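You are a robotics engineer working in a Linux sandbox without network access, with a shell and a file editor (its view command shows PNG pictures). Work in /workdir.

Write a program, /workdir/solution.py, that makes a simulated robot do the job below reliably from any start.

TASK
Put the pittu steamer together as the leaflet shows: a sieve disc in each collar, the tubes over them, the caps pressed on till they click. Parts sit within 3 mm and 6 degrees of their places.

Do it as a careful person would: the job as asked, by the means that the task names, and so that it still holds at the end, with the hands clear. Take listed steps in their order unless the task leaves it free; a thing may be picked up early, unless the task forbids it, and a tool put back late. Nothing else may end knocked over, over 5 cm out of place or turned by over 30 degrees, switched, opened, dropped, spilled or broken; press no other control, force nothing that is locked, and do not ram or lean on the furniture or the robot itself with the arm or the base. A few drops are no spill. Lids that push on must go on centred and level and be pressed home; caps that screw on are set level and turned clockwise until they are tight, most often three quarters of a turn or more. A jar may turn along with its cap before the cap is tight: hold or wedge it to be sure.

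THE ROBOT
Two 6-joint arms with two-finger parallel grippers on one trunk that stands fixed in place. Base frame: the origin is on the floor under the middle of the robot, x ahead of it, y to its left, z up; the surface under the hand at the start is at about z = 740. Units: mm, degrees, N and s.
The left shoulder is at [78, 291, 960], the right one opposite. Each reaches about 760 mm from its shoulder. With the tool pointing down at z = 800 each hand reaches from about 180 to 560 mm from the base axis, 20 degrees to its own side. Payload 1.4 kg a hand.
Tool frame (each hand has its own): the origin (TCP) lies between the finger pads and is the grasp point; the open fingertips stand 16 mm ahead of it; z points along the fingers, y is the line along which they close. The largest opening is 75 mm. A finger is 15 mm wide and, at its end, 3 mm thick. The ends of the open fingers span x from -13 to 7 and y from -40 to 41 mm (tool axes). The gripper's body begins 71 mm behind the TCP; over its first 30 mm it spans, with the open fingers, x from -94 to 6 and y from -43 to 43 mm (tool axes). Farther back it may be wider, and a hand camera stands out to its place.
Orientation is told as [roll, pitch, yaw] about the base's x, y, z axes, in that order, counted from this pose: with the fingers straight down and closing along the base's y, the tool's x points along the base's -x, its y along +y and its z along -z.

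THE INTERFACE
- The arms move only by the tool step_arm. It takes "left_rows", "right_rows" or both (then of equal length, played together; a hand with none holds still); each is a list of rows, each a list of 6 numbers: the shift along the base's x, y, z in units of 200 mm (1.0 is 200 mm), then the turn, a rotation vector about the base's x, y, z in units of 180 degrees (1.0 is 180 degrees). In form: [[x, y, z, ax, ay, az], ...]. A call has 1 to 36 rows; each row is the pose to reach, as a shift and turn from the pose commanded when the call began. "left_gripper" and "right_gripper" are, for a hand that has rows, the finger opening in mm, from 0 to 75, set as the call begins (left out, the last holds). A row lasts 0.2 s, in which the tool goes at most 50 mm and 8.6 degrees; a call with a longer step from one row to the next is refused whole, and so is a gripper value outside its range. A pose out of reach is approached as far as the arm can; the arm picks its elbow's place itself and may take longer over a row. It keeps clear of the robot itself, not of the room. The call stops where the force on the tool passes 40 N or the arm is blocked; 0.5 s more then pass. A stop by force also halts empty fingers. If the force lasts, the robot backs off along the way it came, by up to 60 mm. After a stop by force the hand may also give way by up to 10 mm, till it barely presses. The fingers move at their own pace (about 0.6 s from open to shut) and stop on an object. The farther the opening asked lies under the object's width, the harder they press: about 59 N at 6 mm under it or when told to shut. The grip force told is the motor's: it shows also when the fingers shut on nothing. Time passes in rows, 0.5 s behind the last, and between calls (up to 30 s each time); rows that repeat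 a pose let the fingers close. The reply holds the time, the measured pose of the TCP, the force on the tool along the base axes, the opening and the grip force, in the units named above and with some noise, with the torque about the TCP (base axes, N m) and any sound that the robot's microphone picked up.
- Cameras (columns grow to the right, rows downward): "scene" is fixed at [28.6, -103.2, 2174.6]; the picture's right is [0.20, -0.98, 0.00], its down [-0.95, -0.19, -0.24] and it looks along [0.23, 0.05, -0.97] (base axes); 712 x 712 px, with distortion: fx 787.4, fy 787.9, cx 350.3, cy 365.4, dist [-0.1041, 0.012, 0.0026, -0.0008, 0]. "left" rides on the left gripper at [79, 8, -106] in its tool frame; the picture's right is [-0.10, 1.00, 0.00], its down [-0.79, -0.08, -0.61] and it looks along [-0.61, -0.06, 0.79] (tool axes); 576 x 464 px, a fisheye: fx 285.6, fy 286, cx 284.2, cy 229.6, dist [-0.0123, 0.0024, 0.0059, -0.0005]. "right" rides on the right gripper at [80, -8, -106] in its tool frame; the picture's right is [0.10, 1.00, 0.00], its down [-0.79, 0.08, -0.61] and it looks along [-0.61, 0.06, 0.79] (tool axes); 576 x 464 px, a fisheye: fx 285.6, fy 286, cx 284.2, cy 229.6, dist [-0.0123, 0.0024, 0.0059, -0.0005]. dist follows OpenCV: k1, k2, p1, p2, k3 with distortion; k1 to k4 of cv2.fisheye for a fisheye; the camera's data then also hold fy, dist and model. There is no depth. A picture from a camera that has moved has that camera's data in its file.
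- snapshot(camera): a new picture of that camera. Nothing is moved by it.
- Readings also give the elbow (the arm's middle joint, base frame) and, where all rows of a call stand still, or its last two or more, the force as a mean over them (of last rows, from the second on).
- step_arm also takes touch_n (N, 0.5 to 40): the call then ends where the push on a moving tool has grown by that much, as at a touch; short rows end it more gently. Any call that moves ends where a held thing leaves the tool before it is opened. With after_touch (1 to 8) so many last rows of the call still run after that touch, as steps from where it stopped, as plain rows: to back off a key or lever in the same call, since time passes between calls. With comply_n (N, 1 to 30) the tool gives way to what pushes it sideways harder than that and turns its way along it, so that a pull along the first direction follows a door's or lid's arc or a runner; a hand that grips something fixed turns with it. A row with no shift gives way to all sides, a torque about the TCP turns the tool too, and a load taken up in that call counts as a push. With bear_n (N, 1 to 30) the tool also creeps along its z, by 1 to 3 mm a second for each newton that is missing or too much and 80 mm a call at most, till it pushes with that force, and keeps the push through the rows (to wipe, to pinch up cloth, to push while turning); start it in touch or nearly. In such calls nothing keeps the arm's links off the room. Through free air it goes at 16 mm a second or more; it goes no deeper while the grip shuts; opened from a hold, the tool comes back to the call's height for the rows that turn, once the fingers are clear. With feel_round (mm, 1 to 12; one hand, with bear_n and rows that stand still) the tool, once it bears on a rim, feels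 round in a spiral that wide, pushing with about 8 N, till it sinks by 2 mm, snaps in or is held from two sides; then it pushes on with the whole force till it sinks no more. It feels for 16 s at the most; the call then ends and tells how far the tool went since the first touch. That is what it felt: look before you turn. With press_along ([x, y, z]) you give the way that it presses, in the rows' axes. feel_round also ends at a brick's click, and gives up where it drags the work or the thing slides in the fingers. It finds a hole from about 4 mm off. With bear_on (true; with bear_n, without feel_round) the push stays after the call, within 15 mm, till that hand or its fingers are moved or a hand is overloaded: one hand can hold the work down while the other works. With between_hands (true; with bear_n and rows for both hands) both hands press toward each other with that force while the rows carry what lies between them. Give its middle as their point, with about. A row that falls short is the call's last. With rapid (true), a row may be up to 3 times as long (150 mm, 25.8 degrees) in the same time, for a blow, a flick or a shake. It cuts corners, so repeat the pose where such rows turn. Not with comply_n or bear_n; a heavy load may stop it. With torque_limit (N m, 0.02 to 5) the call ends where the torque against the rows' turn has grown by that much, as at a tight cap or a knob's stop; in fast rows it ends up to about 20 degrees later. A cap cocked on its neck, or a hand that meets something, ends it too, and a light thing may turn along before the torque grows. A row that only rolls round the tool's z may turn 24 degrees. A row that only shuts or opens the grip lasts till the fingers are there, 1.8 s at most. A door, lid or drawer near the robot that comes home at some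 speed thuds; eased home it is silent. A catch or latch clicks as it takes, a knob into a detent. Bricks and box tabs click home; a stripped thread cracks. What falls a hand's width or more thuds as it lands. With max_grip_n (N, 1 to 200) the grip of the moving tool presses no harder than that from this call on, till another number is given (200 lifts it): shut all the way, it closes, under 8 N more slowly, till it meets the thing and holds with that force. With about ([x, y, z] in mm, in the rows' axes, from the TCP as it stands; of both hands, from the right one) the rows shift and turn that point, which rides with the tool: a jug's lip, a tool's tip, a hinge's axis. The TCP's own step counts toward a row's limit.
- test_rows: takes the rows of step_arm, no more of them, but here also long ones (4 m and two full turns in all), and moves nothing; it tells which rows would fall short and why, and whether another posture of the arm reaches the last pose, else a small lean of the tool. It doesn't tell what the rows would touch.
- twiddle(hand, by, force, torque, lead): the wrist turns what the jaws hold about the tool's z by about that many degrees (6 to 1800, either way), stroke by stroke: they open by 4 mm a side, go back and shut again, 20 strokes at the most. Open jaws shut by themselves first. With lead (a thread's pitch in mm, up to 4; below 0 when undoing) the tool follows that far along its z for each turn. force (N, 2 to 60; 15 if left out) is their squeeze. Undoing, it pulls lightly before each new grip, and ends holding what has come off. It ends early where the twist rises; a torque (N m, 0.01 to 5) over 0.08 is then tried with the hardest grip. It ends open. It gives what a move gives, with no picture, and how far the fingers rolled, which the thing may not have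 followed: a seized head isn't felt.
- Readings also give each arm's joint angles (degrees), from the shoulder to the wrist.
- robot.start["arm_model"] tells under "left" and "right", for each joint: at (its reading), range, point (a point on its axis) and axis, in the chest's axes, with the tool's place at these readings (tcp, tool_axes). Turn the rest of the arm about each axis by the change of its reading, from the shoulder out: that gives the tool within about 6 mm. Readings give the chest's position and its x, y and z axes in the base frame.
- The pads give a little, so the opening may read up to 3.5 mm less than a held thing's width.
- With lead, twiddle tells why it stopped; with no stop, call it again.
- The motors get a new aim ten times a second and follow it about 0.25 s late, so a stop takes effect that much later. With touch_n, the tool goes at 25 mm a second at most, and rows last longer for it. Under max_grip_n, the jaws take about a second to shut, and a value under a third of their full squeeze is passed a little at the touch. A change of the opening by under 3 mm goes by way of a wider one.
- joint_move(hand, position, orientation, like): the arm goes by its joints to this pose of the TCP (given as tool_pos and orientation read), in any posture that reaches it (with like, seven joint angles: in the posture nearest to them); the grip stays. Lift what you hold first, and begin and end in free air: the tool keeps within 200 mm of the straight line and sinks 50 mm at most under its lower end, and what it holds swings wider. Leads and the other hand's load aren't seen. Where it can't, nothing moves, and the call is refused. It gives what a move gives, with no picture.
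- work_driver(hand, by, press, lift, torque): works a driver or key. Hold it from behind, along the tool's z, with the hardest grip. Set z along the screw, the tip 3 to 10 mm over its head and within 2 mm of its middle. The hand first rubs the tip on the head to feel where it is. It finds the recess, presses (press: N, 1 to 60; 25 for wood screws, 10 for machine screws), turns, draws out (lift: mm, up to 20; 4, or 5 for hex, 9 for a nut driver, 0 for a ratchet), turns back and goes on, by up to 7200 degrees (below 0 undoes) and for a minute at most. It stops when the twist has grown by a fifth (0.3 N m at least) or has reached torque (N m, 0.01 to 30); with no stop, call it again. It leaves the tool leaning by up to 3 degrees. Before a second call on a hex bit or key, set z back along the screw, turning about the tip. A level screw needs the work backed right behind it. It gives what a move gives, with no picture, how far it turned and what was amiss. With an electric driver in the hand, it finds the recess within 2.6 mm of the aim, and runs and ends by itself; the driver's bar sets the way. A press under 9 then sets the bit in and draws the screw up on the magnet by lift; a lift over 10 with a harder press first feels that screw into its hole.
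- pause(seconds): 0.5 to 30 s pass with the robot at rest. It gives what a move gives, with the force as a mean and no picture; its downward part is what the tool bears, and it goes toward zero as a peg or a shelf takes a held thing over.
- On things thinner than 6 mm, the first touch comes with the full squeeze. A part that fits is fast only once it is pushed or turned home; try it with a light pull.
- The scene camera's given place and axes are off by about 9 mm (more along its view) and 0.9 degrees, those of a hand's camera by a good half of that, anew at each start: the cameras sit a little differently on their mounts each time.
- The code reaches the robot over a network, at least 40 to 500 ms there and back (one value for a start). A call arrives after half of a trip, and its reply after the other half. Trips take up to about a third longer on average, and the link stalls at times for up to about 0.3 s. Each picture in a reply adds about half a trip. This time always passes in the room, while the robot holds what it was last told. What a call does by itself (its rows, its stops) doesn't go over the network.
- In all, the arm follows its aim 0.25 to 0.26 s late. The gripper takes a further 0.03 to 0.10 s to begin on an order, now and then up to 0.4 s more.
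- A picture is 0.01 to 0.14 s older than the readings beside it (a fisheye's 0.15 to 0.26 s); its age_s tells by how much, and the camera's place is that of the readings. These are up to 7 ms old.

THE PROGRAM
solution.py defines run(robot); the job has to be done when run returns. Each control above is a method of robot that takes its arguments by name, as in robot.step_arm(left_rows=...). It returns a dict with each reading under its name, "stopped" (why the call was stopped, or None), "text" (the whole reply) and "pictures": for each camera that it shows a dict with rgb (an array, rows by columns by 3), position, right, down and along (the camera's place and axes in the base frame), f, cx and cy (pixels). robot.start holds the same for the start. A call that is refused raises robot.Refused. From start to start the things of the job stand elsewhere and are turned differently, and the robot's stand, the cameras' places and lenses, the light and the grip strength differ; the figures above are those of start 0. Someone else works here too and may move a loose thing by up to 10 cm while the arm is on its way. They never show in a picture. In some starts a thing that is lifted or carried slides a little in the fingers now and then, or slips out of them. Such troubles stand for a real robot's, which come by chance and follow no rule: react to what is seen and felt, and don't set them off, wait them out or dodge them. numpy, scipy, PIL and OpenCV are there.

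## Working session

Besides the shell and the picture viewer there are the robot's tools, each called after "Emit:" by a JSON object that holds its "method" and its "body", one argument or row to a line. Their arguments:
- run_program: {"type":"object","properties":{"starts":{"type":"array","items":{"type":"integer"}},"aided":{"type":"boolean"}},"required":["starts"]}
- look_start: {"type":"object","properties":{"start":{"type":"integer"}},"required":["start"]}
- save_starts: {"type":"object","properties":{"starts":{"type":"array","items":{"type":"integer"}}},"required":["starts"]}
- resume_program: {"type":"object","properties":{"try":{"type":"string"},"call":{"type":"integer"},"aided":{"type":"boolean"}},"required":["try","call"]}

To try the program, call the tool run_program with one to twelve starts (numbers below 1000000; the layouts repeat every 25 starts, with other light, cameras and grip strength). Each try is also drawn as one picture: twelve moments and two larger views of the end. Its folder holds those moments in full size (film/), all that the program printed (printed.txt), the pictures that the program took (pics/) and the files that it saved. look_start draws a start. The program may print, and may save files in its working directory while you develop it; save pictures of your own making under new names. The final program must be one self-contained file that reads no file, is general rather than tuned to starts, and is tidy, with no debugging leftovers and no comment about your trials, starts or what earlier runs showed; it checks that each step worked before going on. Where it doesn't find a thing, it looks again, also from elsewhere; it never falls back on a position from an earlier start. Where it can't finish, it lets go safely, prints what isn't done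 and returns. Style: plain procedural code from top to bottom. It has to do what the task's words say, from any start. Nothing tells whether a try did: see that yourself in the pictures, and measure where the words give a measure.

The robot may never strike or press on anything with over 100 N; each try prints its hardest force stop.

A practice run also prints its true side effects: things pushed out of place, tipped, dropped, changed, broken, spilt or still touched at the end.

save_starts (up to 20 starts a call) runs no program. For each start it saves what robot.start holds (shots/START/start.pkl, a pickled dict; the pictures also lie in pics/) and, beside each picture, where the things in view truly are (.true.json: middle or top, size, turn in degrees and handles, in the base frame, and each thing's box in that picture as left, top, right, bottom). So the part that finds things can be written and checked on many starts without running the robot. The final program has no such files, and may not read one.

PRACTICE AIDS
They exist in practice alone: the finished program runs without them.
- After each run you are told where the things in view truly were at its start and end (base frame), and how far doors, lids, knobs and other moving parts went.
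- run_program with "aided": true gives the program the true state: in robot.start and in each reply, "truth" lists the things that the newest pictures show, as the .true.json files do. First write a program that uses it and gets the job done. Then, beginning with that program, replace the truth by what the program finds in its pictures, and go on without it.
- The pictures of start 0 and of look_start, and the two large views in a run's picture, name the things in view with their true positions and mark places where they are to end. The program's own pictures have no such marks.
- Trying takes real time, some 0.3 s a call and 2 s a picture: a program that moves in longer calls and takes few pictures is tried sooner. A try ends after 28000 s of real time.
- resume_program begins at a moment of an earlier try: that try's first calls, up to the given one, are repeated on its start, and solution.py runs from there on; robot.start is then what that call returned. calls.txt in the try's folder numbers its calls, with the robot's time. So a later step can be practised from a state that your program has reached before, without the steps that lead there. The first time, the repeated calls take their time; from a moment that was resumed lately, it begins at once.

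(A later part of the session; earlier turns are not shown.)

Emit:
{"method": "run_program", "body": {
  "starts": [42728,801,829,857,885,913,941,969,997,512345,623449,734515]
}}

```text
start 42728: the program ran to its end; ended at 687 s after 293 calls; force stops 0; side effects: none; picture: runs/031_start42728/film.png
truly, at the start (base frame, mm): steamer pot middle [504.0, -51.0, 781.0], turned 84.0 degrees; three-collar lid middle [481.0, 332.0, 753.0], turned 95.0 degrees; sieve disc middle [295.0, 159.0, 751.0], turned -50.0 degrees; steaming tube middle [520.0, -250.0, 802.0], turned -14.0 degrees; sieve disc middle [283.0, -8.0, 751.0], turned -178.0 degrees; steaming tube middle [421.0, -309.0, 802.0], turned 1.0 degrees; sieve disc middle [495.0, 169.0, 751.0], turned 121.0 degrees; steaming tube middle [535.0, -366.0, 802.0], turned -111.0 degrees; tube cap middle [335.0, -103.0, 755.0], turned 163.0 degrees; tube cap middle [427.0, -220.0, 755.0], turned -111.0 degrees; tube cap middle [298.0, -298.0, 755.0], turned 26.0 degrees
truly, at the end (base frame, mm): steamer pot middle [416.0, 14.0, 781.0], turned 97.0 degrees; three-collar lid middle [416.0, 14.0, 827.0], turned 17.0 degrees; sieve disc middle [400.0, 64.0, 846.0], turned -66.0 degrees; steaming tube middle [381.0, -24.0, 887.0], turned 21.0 degrees; sieve disc middle [380.0, -25.0, 846.0], turned -149.0 degrees; steaming tube middle [466.0, 3.0, 887.0], turned 39.0 degrees; sieve disc middle [466.0, 3.0, 846.0], turned 101.0 degrees; steaming tube middle [400.0, 64.0, 887.0], turned -56.0 degrees; tube cap middle [400.0, 64.0, 953.0], turned 154.0 degrees; tube cap middle [466.0, 3.0, 953.0], turned -86.0 degrees; tube cap middle [381.0, -24.0, 953.0], turned 1.0 degrees; wide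 pierced sleeve middle [445.0, -545.0, 778.0], turned -90.0 degrees; stove wick middle [310.0, -624.0, 774.0], turned -90.0 degrees; stove wick middle [350.0, -624.0, 774.0], turned -90.0 degrees; stove wick middle [310.0, -660.0, 774.0], turned -90.0 degrees; stove wick middle [350.0, -660.0, 774.0], turned -90.0 degrees
The steamer is put together.

start 801: the program ran to its end; ended at 727 s after 296 calls; force stops 0; side effects: none; picture: runs/031_start801/film.png
truly, at the start (base frame, mm): steamer pot middle [533.0, -38.0, 781.0], turned -91.0 degrees; three-collar lid middle [562.0, 203.0, 753.0], turned -74.0 degrees; sieve disc middle [331.0, 266.0, 751.0], turned 176.0 degrees; steaming tube middle [468.0, -433.0, 802.0], turned -169.0 degrees; sieve disc middle [357.0, 77.0, 751.0], turned -170.0 degrees; steaming tube middle [664.0, -230.0, 802.0], turned -155.0 degrees; sieve disc middle [407.0, 248.0, 751.0], turned -101.0 degrees; steaming tube middle [368.0, -194.0, 802.0], turned 105.0 degrees; tube cap middle [522.0, -189.0, 755.0], turned -102.0 degrees; tube cap middle [558.0, -325.0, 755.0], turned 79.0 degrees; tube cap middle [376.0, -421.0, 755.0], turned -96.0 degrees; stove wick middle [360.0, -674.0, 774.0], turned -90.0 degrees; stove wick middle [400.0, -674.0, 774.0], turned -90.0 degrees; wide pierced sleeve middle [495.0, -595.0, 778.0], turned -90.0 degrees; stove wick middle [360.0, -710.0, 774.0], turned -90.0 degrees; stove wick middle [400.0, -710.0, 774.0], turned -90.0 degrees
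truly, at the end (base frame, mm): steamer pot middle [399.0, -57.0, 781.0], turned -92.0 degrees; three-collar lid middle [399.0, -58.0, 827.0], turned -105.0 degrees; sieve disc middle [386.0, -8.0, 846.0], turned 145.0 degrees; steaming tube middle [449.0, -71.0, 887.0], turned -121.0 degrees; sieve disc middle [450.0, -72.0, 846.0], turned -156.0 degrees; steaming tube middle [386.0, -7.0, 887.0], turned 176.0 degrees; sieve disc middle [362.0, -94.0, 846.0], turned -145.0 degrees; steaming tube middle [362.0, -94.0, 887.0], turned 80.0 degrees; tube cap middle [449.0, -71.0, 953.0], turned -85.0 degrees; tube cap middle [362.0, -94.0, 953.0], turned 116.0 degrees; tube cap middle [386.0, -7.0, 953.0], turned -33.0 degrees; wide pierced sleeve middle [495.0, -595.0, 778.0], turned -90.0 degrees; stove wick middle [360.0, -674.0, 774.0], turned -90.0 degrees
The steamer is put together.

start 829: the program ran to its end; ended at 779 s after 312 calls; force stops 0; side effects: none; picture: runs/031_start829/film.png
truly, at the start (base frame, mm): steamer pot middle [541.0, -10.0, 781.0], turned -95.0 degrees; three-collar lid middle [537.0, 237.0, 753.0], turned 12.0 degrees; sieve disc middle [314.0, 67.0, 751.0], turned 78.0 degrees; steaming tube middle [603.0, -183.0, 802.0], turned -89.0 degrees; sieve disc middle [353.0, 196.0, 751.0], turned -83.0 degrees; steaming tube middle [619.0, -304.0, 802.0], turned 40.0 degrees; sieve disc middle [363.0, 288.0, 751.0], turned 22.0 degrees; steaming tube middle [503.0, -282.0, 802.0], turned -22.0 degrees; tube cap middle [516.0, -193.0, 755.0], turned 81.0 degrees; tube cap middle [385.0, -84.0, 755.0], turned -3.0 degrees; tube cap middle [386.0, -181.0, 755.0], turned 28.0 degrees; stove wick middle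 [360.0, -624.0, 774.0], turned -90.0 degrees; stove wick middle [400.0, -624.0, 774.0], turned -90.0 degrees; stove wick middle [360.0, -660.0, 774.0], turned -90.0 degrees; wide pierced sleeve middle [495.0, -545.0, 778.0], turned -90.0 degrees; stove wick middle [400.0, -660.0, 774.0], turned -90.0 degrees
truly, at the end (base frame, mm): steamer pot middle [404.0, -39.0, 781.0], turned -105.0 degrees; three-collar lid middle [404.0, -41.0, 827.0], turned -45.0 degrees; sieve disc middle [354.0, -28.0, 846.0], turned 92.0 degrees; steaming tube middle [418.0, -91.0, 887.0], turned -31.0 degrees; sieve disc middle [440.0, -4.0, 846.0], turned -102.0 degrees; steaming tube middle [353.0, -28.0, 887.0], turned 84.0 degrees; sieve disc middle [418.0, -91.0, 846.0], turned -23.0 degrees; steaming tube middle [440.0, -4.0, 887.0], turned 14.0 degrees; tube cap middle [440.0, -4.0, 953.0], turned 106.0 degrees; tube cap middle [418.0, -91.0, 953.0], turned -7.0 degrees; tube cap middle [353.0, -28.0, 953.0], turned 51.0 degrees; stove wick middle [360.0, -624.0, 774.0], turned -90.0 degrees; wide pierced sleeve middle [495.0, -545.0, 778.0], turned -90.0 degrees; stove wick middle [400.0, -624.0, 774.0], turned -90.0 degrees; stove wick middle [360.0, -660.0, 774.0], turned -90.0 degrees; stove wick middle [400.0, -660.0, 774.0], turned -90.0 degrees
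The steamer is put together.

start 857: the program ran to its end; ended at 895 s after 316 calls; force stops 0; side effects: none; picture: runs/031_start857/film.png
truly, at the start (base frame, mm): steamer pot middle [618.0, -44.0, 781.0], turned -106.0 degrees; three-collar lid middle [654.0, 267.0, 753.0], turned 11.0 degrees; sieve disc middle [492.0, 148.0, 751.0], turned 108.0 degrees; steaming tube middle [681.0, -266.0, 802.0], turned 116.0 degrees; sieve disc middle [406.0, 86.0, 751.0], turned 19.0 degrees; steaming tube middle [791.0, -380.0, 802.0], turned -35.0 degrees; sieve disc middle [437.0, 231.0, 751.0], turned 20.0 degrees; steaming tube middle [454.0, -322.0, 802.0], turned 33.0 degrees; tube cap middle [413.0, -121.0, 755.0], turned 29.0 degrees; tube cap middle [582.0, -225.0, 755.0], turned 94.0 degrees; tube cap middle [559.0, -440.0, 755.0], turned 59.0 degrees; stove wick middle [460.0, -674.0, 774.0], turned -90.0 degrees; stove wick middle [460.0, -710.0, 774.0], turned -90.0 degrees; stove wick middle [500.0, -674.0, 774.0], turned -90.0 degrees; stove wick middle [500.0, -710.0, 774.0], turned -90.0 degrees; stove wick middle [460.0, -746.0, 774.0], turned -90.0 degrees
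truly, at the end (base frame, mm): steamer pot middle [507.0, -12.0, 781.0], turned -80.0 degrees; three-collar lid middle [508.0, -12.0, 827.0], turned -35.0 degrees; steaming tube middle [530.0, -59.0, 887.0], turned 160.0 degrees; steaming tube middle [455.0, -8.0, 887.0], turned -73.0 degrees; steaming tube middle [538.0, 31.0, 887.0], turned 71.0 degrees; tube cap middle [538.0, 31.0, 953.0], turned 29.0 degrees; tube cap middle [455.0, -8.0, 953.0], turned 122.0 degrees; tube cap middle [530.0, -59.0, 953.0], turned 102.0 degrees
The steamer is put together.

start 885: the program ran to its end; ended at 714 s after 291 calls; force stops 0; side effects: none; picture: runs/031_start885/film.png
truly, at the start (base frame, mm): steamer pot middle [558.0, 19.0, 781.0], turned -86.0 degrees; three-collar lid middle [529.0, 258.0, 753.0], turned -174.0 degrees; sieve disc middle [376.0, 100.0, 751.0], turned -55.0 degrees; steaming tube middle [605.0, -351.0, 802.0], turned -128.0 degrees; sieve disc middle [370.0, 188.0, 751.0], turned 83.0 degrees; steaming tube middle [610.0, -132.0, 802.0], turned 100.0 degrees; sieve disc middle [381.0, 5.0, 751.0], turned -5.0 degrees; steaming tube middle [440.0, -274.0, 802.0], turned 113.0 degrees; tube cap middle [373.0, -102.0, 755.0], turned -110.0 degrees; tube cap middle [482.0, -173.0, 755.0], turned -99.0 degrees; tube cap middle [359.0, -418.0, 755.0], turned 8.0 degrees; stove wick middle [360.0, -624.0, 774.0], turned -90.0 degrees; stove wick middle [400.0, -624.0, 774.0], turned -90.0 degrees; stove wick middle [360.0, -660.0, 774.0], turned -90.0 degrees; stove wick middle [400.0, -660.0, 774.0], turned -90.0 degrees; wide pierced sleeve middle [495.0, -545.0, 778.0], turned -90.0 degrees
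truly, at the end (base frame, mm): steamer pot middle [470.0, 0.0, 781.0], turned -75.0 degrees; three-collar lid middle [470.0, -1.0, 827.0], turned 144.0 degrees; sieve disc middle [450.0, 46.0, 846.0], turned -44.0 degrees; steaming tube middle [450.0, 47.0, 887.0], turned -81.0 degrees; steaming tube middle [440.0, -43.0, 887.0], turned 132.0 degrees; sieve disc middle [439.0, -43.0, 846.0], turned -25.0 degrees; steaming tube middle [521.0, -8.0, 887.0], turned 143.0 degrees; tube cap middle [521.0, -8.0, 953.0], turned -109.0 degrees; tube cap middle [450.0, 47.0, 953.0], turned -74.0 degrees; tube cap middle [440.0, -43.0, 953.0], turned 64.0 degrees; stove wick middle [360.0, -624.0, 774.0], turned -90.0 degrees; wide pierced sleeve middle [495.0, -545.0, 778.0], turned -90.0 degrees; stove wick middle [400.0, -624.0, 774.0], turned -90.0 degrees; stove wick middle [360.0, -660.0, 774.0], turned -90.0 degrees; stove wick middle [400.0, -660.0, 774.0], turned -90.0 degrees
The steamer is put together.

start 913: the program ran to its end; ended at 705 s after 263 calls; force stops 0; side effects: none; picture: runs/031_start913/film.png
truly, at the start (base frame, mm): steamer pot middle [422.0, -32.0, 781.0], turned 76.0 degrees; three-collar lid middle [565.0, 280.0, 753.0], turned -14.0 degrees; sieve disc middle [629.0, -1.0, 751.0], turned -12.0 degrees; steaming tube middle [505.0, -237.0, 802.0], turned 174.0 degrees; sieve disc middle [406.0, 342.0, 751.0], turned 52.0 degrees; steaming tube middle [617.0, -390.0, 802.0], turned 72.0 degrees; sieve disc middle [376.0, 163.0, 751.0], turned 45.0 degrees; steaming tube middle [402.0, -310.0, 802.0], turned -105.0 degrees; tube cap middle [594.0, -86.0, 755.0], turned 45.0 degrees; tube cap middle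 [608.0, -288.0, 755.0], turned -158.0 degrees; tube cap middle [443.0, -404.0, 755.0], turned -26.0 degrees; stove wick middle [360.0, -674.0, 774.0], turned -90.0 degrees; stove wick middle [400.0, -674.0, 774.0], turned -90.0 degrees; wide pierced sleeve middle [495.0, -595.0, 778.0], turned -90.0 degrees; stove wick middle [360.0, -710.0, 774.0], turned -90.0 degrees; stove wick middle [400.0, -710.0, 774.0], turned -90.0 degrees
truly, at the end (base frame, mm): steamer pot middle [422.0, -32.0, 781.0], turned 76.0 degrees; three-collar lid middle [422.0, -31.0, 827.0], turned -43.0 degrees; sieve disc middle [371.0, -21.0, 846.0], turned -30.0 degrees; steaming tube middle [437.0, -81.0, 887.0], turned -124.0 degrees; sieve disc middle [456.0, 7.0, 846.0], turned 8.0 degrees; steaming tube middle [370.0, -20.0, 887.0], turned 121.0 degrees; sieve disc middle [438.0, -81.0, 846.0], turned 23.0 degrees; steaming tube middle [457.0, 7.0, 887.0], turned -66.0 degrees; tube cap middle [370.0, -20.0, 953.0], turned 45.0 degrees; tube cap middle [437.0, -81.0, 953.0], turned -129.0 degrees; tube cap middle [457.0, 7.0, 953.0], turned 27.0 degrees; wide pierced sleeve middle [495.0, -595.0, 778.0], turned -90.0 degrees; stove wick middle [360.0, -674.0, 774.0], turned -90.0 degrees
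The steamer is put together.

start 941: the program ran to its end; ended at 751 s after 319 calls; force stops 0; side effects: none; picture: runs/031_start941/film.png
truly, at the start (base frame, mm): steamer pot middle [502.0, -120.0, 781.0], turned 8.0 degrees; three-collar lid middle [533.0, 116.0, 753.0], turned -2.0 degrees; sieve disc middle [372.0, 273.0, 751.0], turned -13.0 degrees; steaming tube middle [360.0, -475.0, 802.0], turned -113.0 degrees; sieve disc middle [343.0, 64.0, 751.0], turned 150.0 degrees; steaming tube middle [535.0, -534.0, 802.0], turned -140.0 degrees; sieve disc middle [356.0, -47.0, 751.0], turned -98.0 degrees; steaming tube middle [307.0, -136.0, 802.0], turned 3.0 degrees; tube cap middle [551.0, -296.0, 755.0], turned -124.0 degrees; tube cap middle [341.0, -354.0, 755.0], turned -13.0 degrees; tube cap middle [258.0, -462.0, 755.0], turned 66.0 degrees
truly, at the end (base frame, mm): steamer pot middle [466.0, -80.0, 781.0], turned 15.0 degrees; three-collar lid middle [466.0, -81.0, 827.0], turned -44.0 degrees; sieve disc middle [416.0, -69.0, 846.0], turned -54.0 degrees; steaming tube middle [481.0, -132.0, 887.0], turned -17.0 degrees; sieve disc middle [480.0, -131.0, 846.0], turned 120.0 degrees; steaming tube middle [415.0, -68.0, 887.0], turned -76.0 degrees; sieve disc middle [503.0, -44.0, 846.0], turned -86.0 degrees; steaming tube middle [503.0, -44.0, 887.0], turned 0.0 degrees; tube cap middle [503.0, -44.0, 953.0], turned -94.0 degrees; tube cap middle [415.0, -68.0, 953.0], turned 31.0 degrees; tube cap middle [481.0, -132.0, 953.0], turned 168.0 degrees
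The steamer is put together.

start 969: the program ran to its end; ended at 784 s after 306 calls; force stops 0; side effects: none; picture: runs/031_start969/film.png
truly, at the start (base frame, mm): steamer pot middle [553.0, -152.0, 781.0], turned 168.0 degrees; three-collar lid middle [539.0, 113.0, 753.0], turned -76.0 degrees; sieve disc middle [388.0, 22.0, 751.0], turned 171.0 degrees; steaming tube middle [641.0, -312.0, 802.0], turned -85.0 degrees; sieve disc middle [353.0, -99.0, 751.0], turned -96.0 degrees; steaming tube middle [679.0, -428.0, 802.0], turned 166.0 degrees; sieve disc middle [358.0, 203.0, 751.0], turned 9.0 degrees; steaming tube middle [549.0, -455.0, 802.0], turned -113.0 degrees; tube cap middle [331.0, -217.0, 755.0], turned 108.0 degrees; tube cap middle [486.0, -324.0, 755.0], turned 115.0 degrees; tube cap middle [371.0, -524.0, 755.0], turned 44.0 degrees; stove wick middle [360.0, -774.0, 774.0], turned -90.0 degrees; stove wick middle [400.0, -774.0, 774.0], turned -90.0 degrees; wide pierced sleeve middle [495.0, -695.0, 778.0], turned -90.0 degrees; stove wick middle [360.0, -810.0, 774.0], turned -90.0 degrees; stove wick middle [400.0, -810.0, 774.0], turned -90.0 degrees
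truly, at the end (base frame, mm): steamer pot middle [419.0, -103.0, 781.0], turned 179.0 degrees; three-collar lid middle [419.0, -103.0, 827.0], turned -128.0 degrees; sieve disc middle [427.0, -53.0, 846.0], turned -152.0 degrees; steaming tube middle [459.0, -136.0, 887.0], turned 3.0 degrees; sieve disc middle [459.0, -136.0, 846.0], turned -108.0 degrees; steaming tube middle [371.0, -122.0, 887.0], turned -172.0 degrees; sieve disc middle [371.0, -123.0, 846.0], turned -26.0 degrees; steaming tube middle [427.0, -52.0, 887.0], turned -61.0 degrees; tube cap middle [371.0, -122.0, 953.0], turned 80.0 degrees; tube cap middle [427.0, -52.0, 953.0], turned 152.0 degrees; tube cap middle [459.0, -136.0, 953.0], turned 102.0 degrees
The steamer is put together.

start 997: the program ran to its end; ended at 816 s after 324 calls; force stops 0; side effects: none; picture: runs/031_start997/film.png
truly, at the start (base frame, mm): steamer pot middle [571.0, -41.0, 781.0], turned 95.0 degrees; three-collar lid middle [583.0, 260.0, 753.0], turned 88.0 degrees; sieve disc middle [425.0, 80.0, 751.0], turned -94.0 degrees; steaming tube middle [636.0, -256.0, 802.0], turned -34.0 degrees; sieve disc middle [384.0, -24.0, 751.0], turned 2.0 degrees; steaming tube middle [808.0, -376.0, 802.0], turned -115.0 degrees; sieve disc middle [404.0, 332.0, 751.0], turned -45.0 degrees; steaming tube middle [534.0, -271.0, 802.0], turned -18.0 degrees; tube cap middle [407.0, -176.0, 755.0], turned -156.0 degrees; tube cap middle [580.0, -372.0, 755.0], turned -105.0 degrees; tube cap middle [396.0, -313.0, 755.0], turned -15.0 degrees; stove wick middle [410.0, -674.0, 774.0], turned -90.0 degrees; stove wick middle [450.0, -674.0, 774.0], turned -90.0 degrees; stove wick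 middle [410.0, -710.0, 774.0], turned -90.0 degrees; stove wick middle [450.0, -710.0, 774.0], turned -90.0 degrees; wick block middle [430.0, -710.0, 753.0], turned -90.0 degrees
truly, at the end (base frame, mm): steamer pot middle [465.0, -43.0, 781.0], turned 83.0 degrees; three-collar lid middle [466.0, -44.0, 827.0], turned 79.0 degrees; sieve disc middle [500.0, -5.0, 846.0], turned -57.0 degrees; steaming tube middle [483.0, -93.0, 887.0], turned 27.0 degrees; sieve disc middle [483.0, -93.0, 846.0], turned -12.0 degrees; steaming tube middle [414.0, -34.0, 887.0], turned -32.0 degrees; sieve disc middle [414.0, -34.0, 846.0], turned -93.0 degrees; steaming tube middle [499.0, -5.0, 887.0], turned 13.0 degrees; tube cap middle [499.0, -5.0, 953.0], turned -161.0 degrees; tube cap middle [483.0, -93.0, 953.0], turned -71.0 degrees; tube cap middle [414.0, -34.0, 953.0], turned 25.0 degrees
The steamer is put together.

start 512345: the program ran to its end; ended at 844 s after 315 calls; force stops 0; side effects: none; picture: runs/031_start512345/film.png
truly, at the start (base frame, mm): steamer pot middle [597.0, 69.0, 781.0], turned 96.0 degrees; three-collar lid middle [561.0, 331.0, 753.0], turned -81.0 degrees; sieve disc middle [436.0, -5.0, 751.0], turned -96.0 degrees; steaming tube middle [656.0, -209.0, 802.0], turned -15.0 degrees; sieve disc middle [381.0, 376.0, 751.0], turned 81.0 degrees; steaming tube middle [594.0, -99.0, 802.0], turned 0.0 degrees; sieve disc middle [391.0, 107.0, 751.0], turned -1.0 degrees; steaming tube middle [469.0, -336.0, 802.0], turned -93.0 degrees; tube cap middle [591.0, -361.0, 755.0], turned 156.0 degrees; tube cap middle [534.0, -219.0, 755.0], turned -41.0 degrees; tube cap middle [421.0, -198.0, 755.0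], turned 177.0 degrees; stove wick middle [410.0, -574.0, 774.0], turned -90.0 degrees; stove wick middle [410.0, -610.0, 774.0], turned -90.0 degrees; stove wick middle [450.0, -574.0, 774.0], turned -90.0 degrees; stove wick middle [410.0, -646.0, 774.0], turned -90.0 degrees; stove wick middle [450.0, -610.0, 774.0], turned -90.0 degrees
truly, at the end (base frame, mm): steamer pot middle [447.0, -35.0, 781.0], turned 70.0 degrees; three-collar lid middle [447.0, -36.0, 827.0], turned -101.0 degrees; sieve disc middle [499.0, -45.0, 846.0], turned -104.0 degrees; steaming tube middle [430.0, 13.0, 887.0], turned -24.0 degrees; sieve disc middle [430.0, 13.0, 846.0], turned 30.0 degrees; steaming tube middle [414.0, -75.0, 887.0], turned -8.0 degrees; sieve disc middle [414.0, -75.0, 846.0], turned 0.0 degrees; steaming tube middle [499.0, -45.0, 887.0], turned -57.0 degrees; tube cap middle [414.0, -75.0, 953.0], turned -164.0 degrees; tube cap middle [430.0, 13.0, 953.0], turned -10.0 degrees; tube cap middle [499.0, -45.0, 953.0], turned -169.0 degrees; stove wick middle [410.0, -574.0, 774.0], turned -90.0 degrees; stove wick middle [450.0, -574.0, 774.0], turned -90.0 degrees; stove wick middle [410.0, -610.0, 774.0], turned -90.0 degrees; wide pierced sleeve middle [545.0, -495.0, 778.0], turned -90.0 degrees; stove wick middle [450.0, -610.0, 774.0], turned -90.0 degrees
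The steamer is put together.

start 623449: the program ran to its end; ended at 885 s after 377 calls; force stops 0; side effects: none; picture: runs/031_start623449/film.png
truly, at the start (base frame, mm): steamer pot middle [576.0, -57.0, 781.0], turned 179.0 degrees; three-collar lid middle [555.0, 261.0, 753.0], turned -84.0 degrees; sieve disc middle [352.0, 356.0, 751.0], turned 89.0 degrees; steaming tube middle [505.0, -422.0, 802.0], turned 101.0 degrees; sieve disc middle [605.0, 112.0, 751.0], turned 92.0 degrees; steaming tube middle [731.0, -357.0, 802.0], turned 10.0 degrees; sieve disc middle [406.0, -8.0, 751.0], turned 144.0 degrees; steaming tube middle [584.0, -324.0, 802.0], turned 150.0 degrees; tube cap middle [411.0, -334.0, 755.0], turned 170.0 degrees; tube cap middle [498.0, -226.0, 755.0], turned -91.0 degrees; tube cap middle [366.0, -132.0, 755.0], turned 135.0 degrees; stove wick middle [360.0, -624.0, 774.0], turned -90.0 degrees; stove wick middle [400.0, -624.0, 774.0], turned -90.0 degrees; stove wick middle [360.0, -660.0, 774.0], turned -90.0 degrees; stove wick middle [400.0, -660.0, 774.0], turned -90.0 degrees; wide pierced sleeve middle [495.0, -545.0, 778.0], turned -90.0 degrees
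truly, at the end (base frame, mm): steamer pot middle [398.0, 4.0, 781.0], turned -146.0 degrees; three-collar lid middle [398.0, 3.0, 827.0], turned -101.0 degrees; sieve disc middle [363.0, -36.0, 846.0], turned 30.0 degrees; steaming tube middle [381.0, 52.0, 887.0], turned 165.0 degrees; sieve disc middle [382.0, 52.0, 846.0], turned 73.0 degrees; steaming tube middle [363.0, -37.0, 887.0], turned 57.0 degrees; sieve disc middle [449.0, -6.0, 846.0], turned 148.0 degrees; steaming tube middle [448.0, -7.0, 887.0], turned -174.0 degrees; tube cap middle [448.0, -7.0, 953.0], turned -147.0 degrees; tube cap middle [381.0, 52.0, 953.0], turned -53.0 degrees; tube cap middle [363.0, -37.0, 953.0], turned 106.0 degrees; stove wick middle [360.0, -624.0, 774.0], turned -90.0 degrees; wide pierced sleeve middle [495.0, -545.0, 778.0], turned -90.0 degrees; stove wick middle [400.0, -624.0, 774.0], turned -90.0 degrees; stove wick middle [360.0, -660.0, 774.0], turned -90.0 degrees; stove wick middle [400.0, -660.0, 774.0], turned -90.0 degrees
The steamer is put together.

start 734515: the program ran to its end; ended at 674 s after 295 calls; force stops 0; side effects: none; picture: runs/031_start734515/film.png
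truly, at the start (base frame, mm): steamer pot middle [541.0, 59.0, 781.0], turned -7.0 degrees; three-collar lid middle [575.0, 404.0, 753.0], turned -180.0 degrees; sieve disc middle [468.0, 221.0, 751.0], turned 48.0 degrees; steaming tube middle [614.0, -133.0, 802.0], turned -98.0 degrees; sieve disc middle [403.0, 449.0, 751.0], turned -58.0 degrees; steaming tube middle [551.0, -234.0, 802.0], turned 22.0 degrees; sieve disc middle [350.0, 197.0, 751.0], turned -60.0 degrees; steaming tube middle [510.0, -124.0, 802.0], turned 101.0 degrees; tube cap middle [334.0, -14.0, 755.0], turned 1.0 degrees; tube cap middle [352.0, -114.0, 755.0], turned 33.0 degrees; tube cap middle [435.0, -237.0, 755.0], turned -120.0 degrees; stove wick middle [360.0, -574.0, 774.0], turned -90.0 degrees; stove wick middle [400.0, -574.0, 774.0], turned -90.0 degrees; stove wick middle [360.0, -610.0, 774.0], turned -90.0 degrees; wide pierced sleeve middle [495.0, -495.0, 778.0], turned -90.0 degrees; stove wick middle [400.0, -610.0, 774.0], turned -90.0 degrees
truly, at the end (base frame, mm): steamer pot middle [408.0, 20.0, 781.0], turned -16.0 degrees; three-collar lid middle [408.0, 20.0, 827.0], turned 141.0 degrees; sieve disc middle [375.0, -20.0, 846.0], turned 13.0 degrees; steaming tube middle [376.0, -20.0, 887.0], turned -73.0 degrees; sieve disc middle [460.0, 12.0, 846.0], turned -118.0 degrees; steaming tube middle [459.0, 12.0, 887.0], turned 53.0 degrees; sieve disc middle [388.0, 68.0, 846.0], turned -75.0 degrees; steaming tube middle [389.0, 69.0, 887.0], turned 127.0 degrees; tube cap middle [459.0, 12.0, 953.0], turned -7.0 degrees; tube cap middle [376.0, -20.0, 953.0], turned 2.0 degrees; tube cap middle [389.0, 69.0, 953.0], turned -81.0 degrees; stove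 wick middle [360.0, -574.0, 774.0], turned -90.0 degrees; stove wick middle [400.0, -574.0, 774.0], turned -90.0 degrees; wide pierced sleeve middle [495.0, -495.0, 778.0], turned -90.0 degrees; stove wick middle [360.0, -610.0, 774.0], turned -90.0 degrees; stove wick middle [400.0, -610.0, 774.0], turned -90.0 degrees
The steamer is put together.
```

```bash
cd /workdir; for d in runs/031_*; do echo "== $d"; cat $d/printed.txt | tail -3; grep -i -E "left the|leaves|thud|blocked|slid|fell|crack" $d/calls.txt | cut -c1-220 | head; echo "clicks: $(grep -i -c click $d/calls.txt)"; done; head -c 1500 runs/031_start857/calls.txt; cat dev/j1.py
```

```text
== runs/031_start42728
The steamer is put together.
clicks: 0
== runs/031_start512345
The steamer is put together.
clicks: 0
== runs/031_start623449
The steamer is put together.
clicks: 0
== runs/031_start734515
The steamer is put together.
clicks: 0
== runs/031_start801
The steamer is put together.
clicks: 0
== runs/031_start829
The steamer is put together.
clicks: 0
== runs/031_start857
The steamer is put together.
clicks: 0
== runs/031_start885
The steamer is put together.
clicks: 0
== runs/031_start913
The steamer is put together.
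clicks: 0
== runs/031_start941
The steamer is put together.
clicks: 0
== runs/031_start969
The steamer is put together.
clicks: 0
== runs/031_start997
The steamer is put together.
clicks: 0
1 1.4 s joint_move
2 3.1 s joint_move
3 5.0 s pause
4 5.5 s snapshot
5 6.3 s snapshot
6 7.1 s snapshot
7 15.9 s step_arm
8 16.4 s snapshot
9 21.6 s step_arm
10 22.1 s snapshot
11 26.9 s step_arm
12 27.4 s snapshot
13 28.3 s snapshot
14 33.8 s step_arm
15 34.2 s snapshot
16 38.1 s step_arm
17 43.1 s step_arm
18 43.6 s snapshot
19 48.6 s step_arm
20 49.2 s snapshot
21 53.9 s step_arm
22 54.5 s snapshot
23 55.4 s snapshot
24 61.0 s step_arm
25 61.5 s snapshot
26 65.3 s step_arm
27 65.9 s snapshot
28 75.1 s step_arm
29 75.5 s snapshot
30 80.4 s step_arm
31 80.9 s snapshot
32 83.5 s step_arm
33 85.7 s step_arm
34 87.5 s step_arm
35 91.0 s step_arm
36 91.4 s snapshot
37 97.0 s step_arm
38 97.5 s snapshot
39 100.8 s step_arm
40 103.6 s step_arm
41 105.6 s step_arm
42 107.6 s step_arm
43 109.4 s step_arm
44 113.7 s step_arm
45 114.2 s snapshot
46 121.9 s step_arm
47 122.5 s snapshot
48 131.3 s step_arm
49 131.8 s snapshot
50 140.7 s step_arm
51 141.2 s snapshot
52 150.0 s step_arm
53 151.2 s step_arm
54 151.8 s snapshot
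55 157.7 s step_arm
56 158.2 s snapshot
57 160.7 s step_arm
58 163.0 s step_arm
59 165.4 s step_arm
60 167.7 s step_arm
61 171.1 s step_arm
62 171.5 s snapshot
63 180.1 s step_arm
64 180.7 s snapshot
65 184.3 s step_arm
66 184.8 s snapshot
67 187.4 s step_arm
68 191.3 s step_arm
69 194.0 s step_arm
70 196.0 s step_arm
71 198.1 s step_arm
72 199.9 s step_arm
73 204.1 s step_arm
74 204.7 s snapshot
75 212.3 s step_arm
76 213.1 s snapshot
77 221.1 s step_arm
78 221.6 s s"""Pictures round each extra joint_move of log-free runs."""
import sys,glob,os,cv2,numpy as np
rows=[]
for d in sorted(glob.glob(f'/workdir/runs/{sys.argv[1]}_*')):
    C=[l.split() for l in open(d+'/calls.txt') if l.strip()]
    files=sorted([f for f in glob.glob(d+'/pics/*.png') if not os.path.basename(f).startswith('000')],key=lambda f:int(os.path.basename(f).split('_')[0]))
    for i,c in enumerate(C):
        if c[-1]=='joint_move' and i>2:
            n=sum(x[-1]=='snapshot' for x in C[:i]); print(d[-3:],c,len(files),sum(x[-1]=='snapshot' for x in C),[os.path.basename(f) for f in files[n-2:n+2]])
            ims=[cv2.resize(cv2.imread(f)[::(1 if 'scene' in f else -1),::(1 if 'scene' in f else -1)],(330,290),interpolation=cv2.INTER_AREA) for f in files[n-2:n+2]]
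            cv2.putText(ims[0],d[-3:],(2,16),0,0.6,(0,255,255),2); rows.append(np.hstack(ims))
if rows: cv2.imwrite('/tmp/a.png',np.clip(np.vstack(rows)*1.3,0,255).astype(np.uint8))
```

View /workdir/runs/031_start857/film.png

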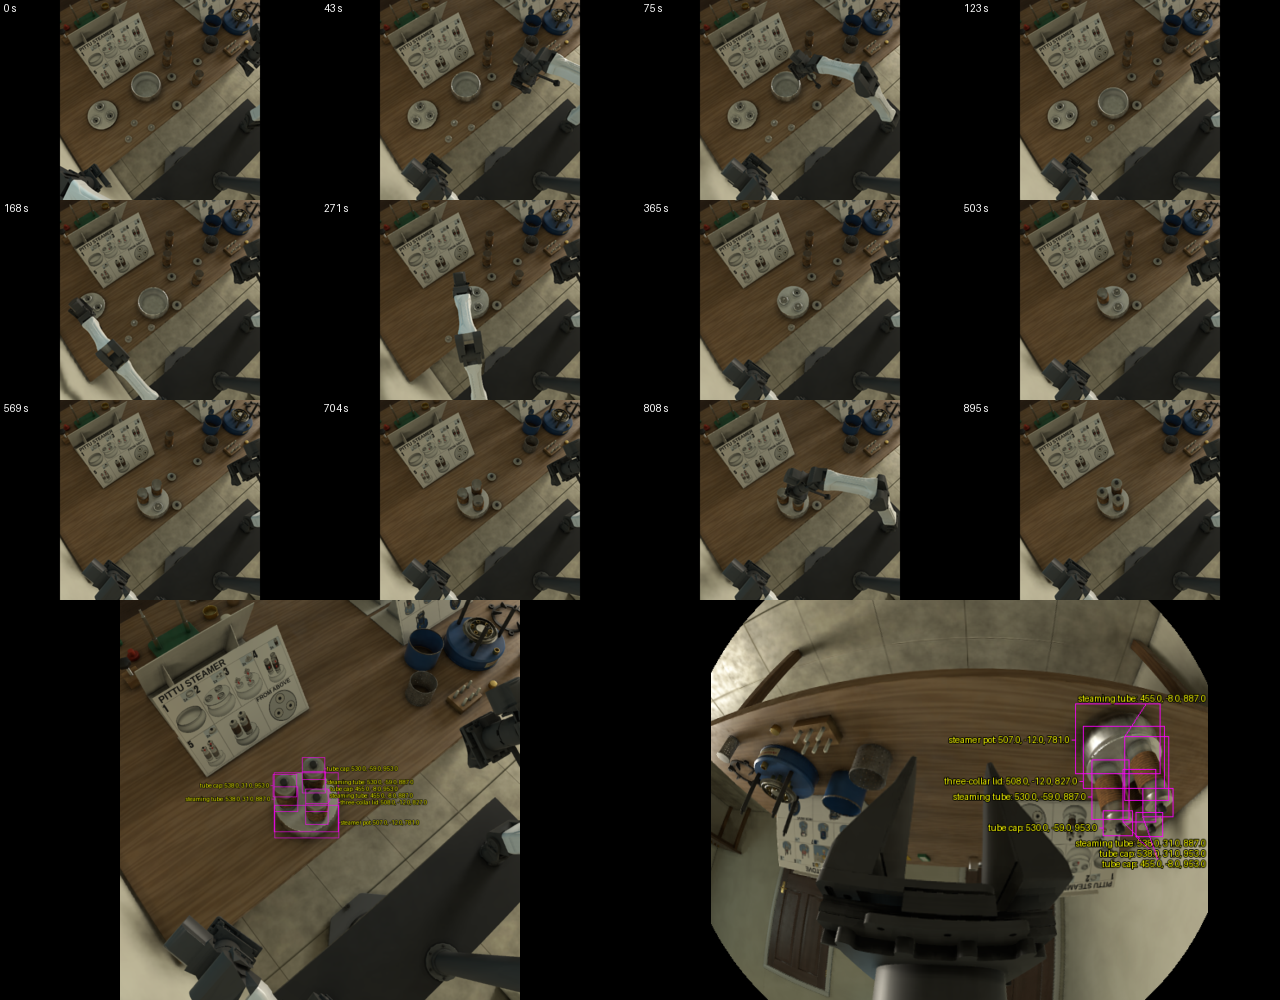

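```bash
cd /workdir; rm -f /tmp/a.png; python dev/j1.py 031; for d in runs/031_*; do echo "== $d $(awk '{$1="";$2="";$3="";print}' $d/calls.txt | sort | uniq -c | tr '\n' ';')"; done; ls runs/031_start885 runs/031_start885/film
```

```text
941 ['57', '132.4', 's', 'joint_move'] 94 94 ['065_right.png', '070_right.png', '076_scene.png', '079_left.png']
== runs/031_start42728       2    joint_move;      1    pause;     93    snapshot;    197    step_arm;
== runs/031_start512345       2    joint_move;      1    pause;     98    snapshot;    214    step_arm;
== runs/031_start623449       2    joint_move;      1    pause;    113    snapshot;    261    step_arm;
== runs/031_start734515       2    joint_move;      1    pause;     97    snapshot;    195    step_arm;
== runs/031_start801       2    joint_move;      1    pause;     93    snapshot;    200    step_arm;
== runs/031_start829       2    joint_move;      1    pause;     96    snapshot;    213    step_arm;
== runs/031_start857       2    joint_move;      1    pause;     99    snapshot;    214    step_arm;
== runs/031_start885       2    joint_move;      1    pause;     93    snapshot;    195    step_arm;
== runs/031_start913       2    joint_move;      1    pause;     85    snapshot;    175    step_arm;
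== runs/031_start941       3    joint_move;      1    pause;     94    snapshot;    221    step_arm;
== runs/031_start969       2    joint_move;      1    pause;     96    snapshot;    207    step_arm;
== runs/031_start997       2    joint_move;      1    pause;    103    snapshot;    218    step_arm;
runs/031_start885:
calls.txt
film
film.png
pics
printed.txt
solution.py

runs/031_start885/film:
00_0s.png
01_31s.png
02_68s.png
03_104s.png
04_148s.png
05_204s.png
06_305s.png
07_399s.png
08_504s.png
09_565s.png
10_649s.png
11_714s.png
```

View /workdir/runs/031_start885/film.png

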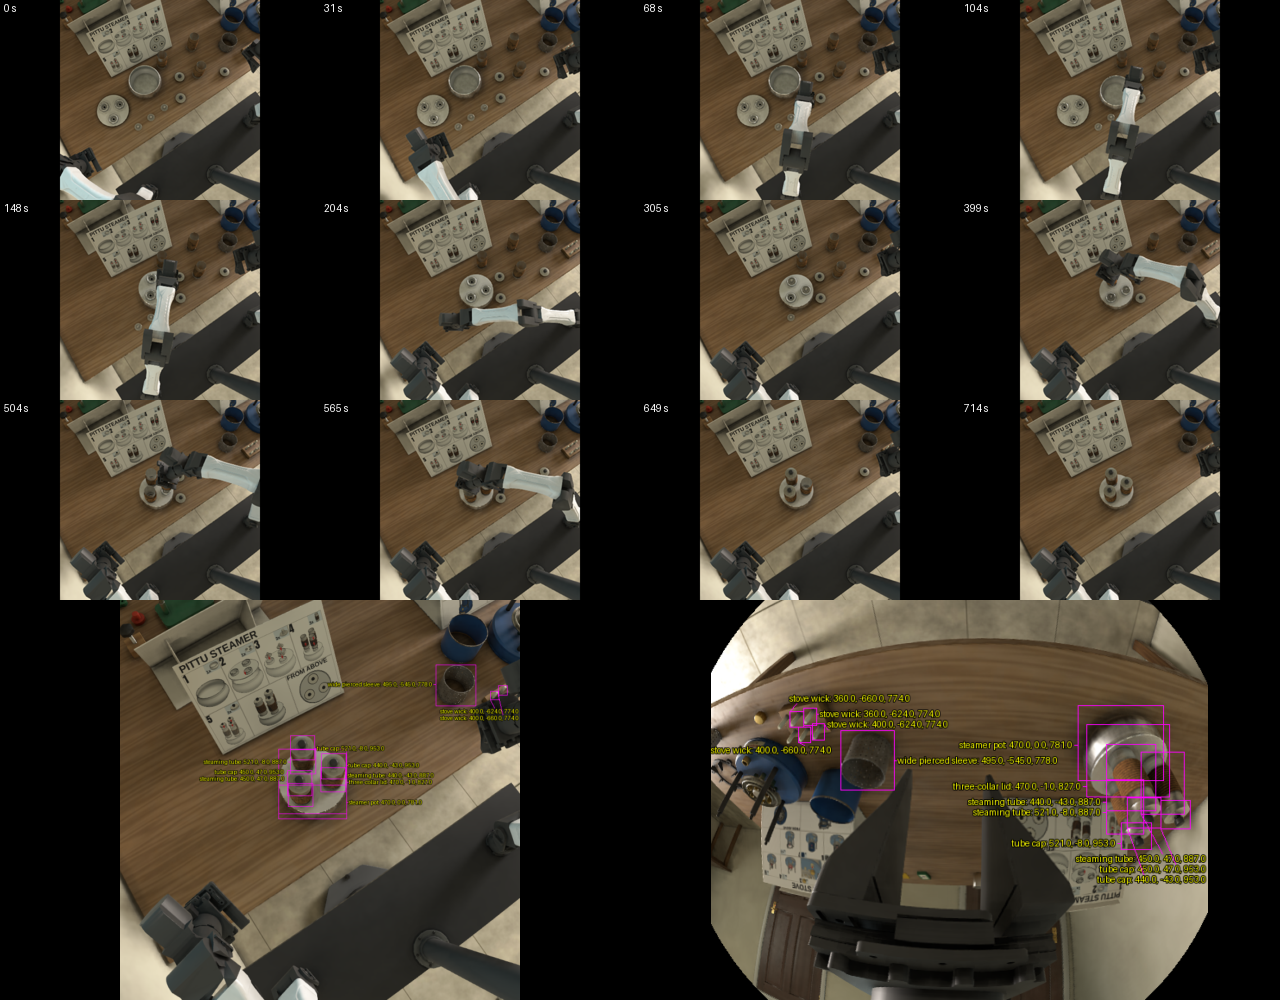

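View /workdir/runs/031_start623449/film.png

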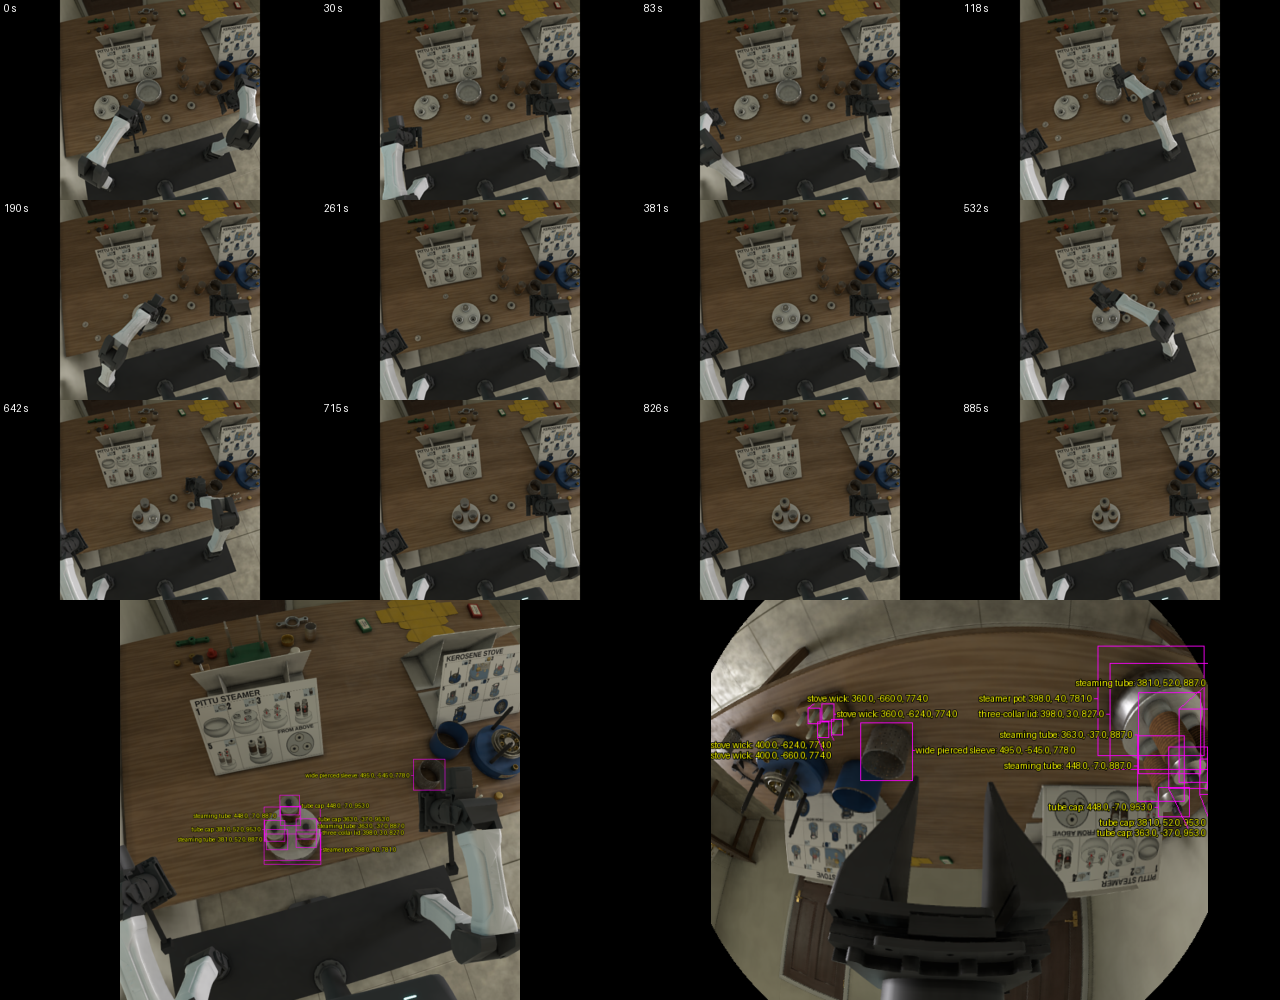

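View /tmp/a.png

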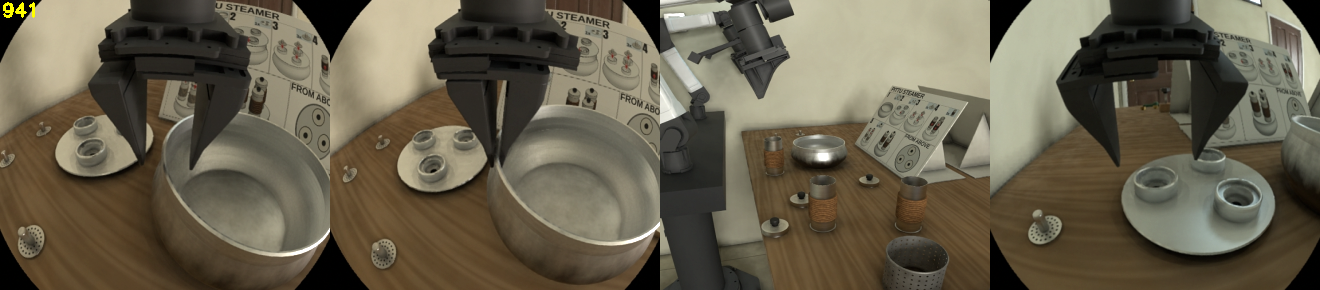

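```bash
cd /workdir; sed -n 44,66p runs/031_start941/calls.txt; grep -n "joint_move" solution.py; grep -n -E "^def " solution.py | wc -l; grep -n -i -E "#.*(start [0-9]|trial|run 0|earlier|debug)" solution.py; grep -n -E "open\(|imwrite|pickle|truth|sleep" solution.py; grep -n "print(" solution.py
```

```text
44 102.2 s step_arm
45 102.3 s snapshot
46 109.0 s step_arm
47 109.2 s snapshot
48 117.5 s step_arm
49 117.6 s snapshot
50 121.1 s step_arm
51 121.2 s snapshot
52 123.4 s step_arm
53 124.9 s step_arm
54 128.1 s step_arm
55 128.2 s snapshot
56 131.5 s step_arm
57 132.4 s joint_move
58 139.9 s step_arm
59 140.1 s snapshot
60 148.2 s step_arm
61 148.3 s snapshot
62 152.4 s step_arm
63 152.5 s snapshot
64 154.7 s step_arm
65 156.2 s step_arm
66 159.0 s step_arm
1015:        note(job, job["robot"].joint_move(hand=arm["hand"], position=pose[:3, 3].tolist(), orientation=angles.tolist(),
161
1018:        print("A move by the joints was refused:", refusal)
1037:            print("A move was refused:", refusal)
2047:    print("Not in place: " + ", ".join(undone) if undone else "The steamer is put together.")
```

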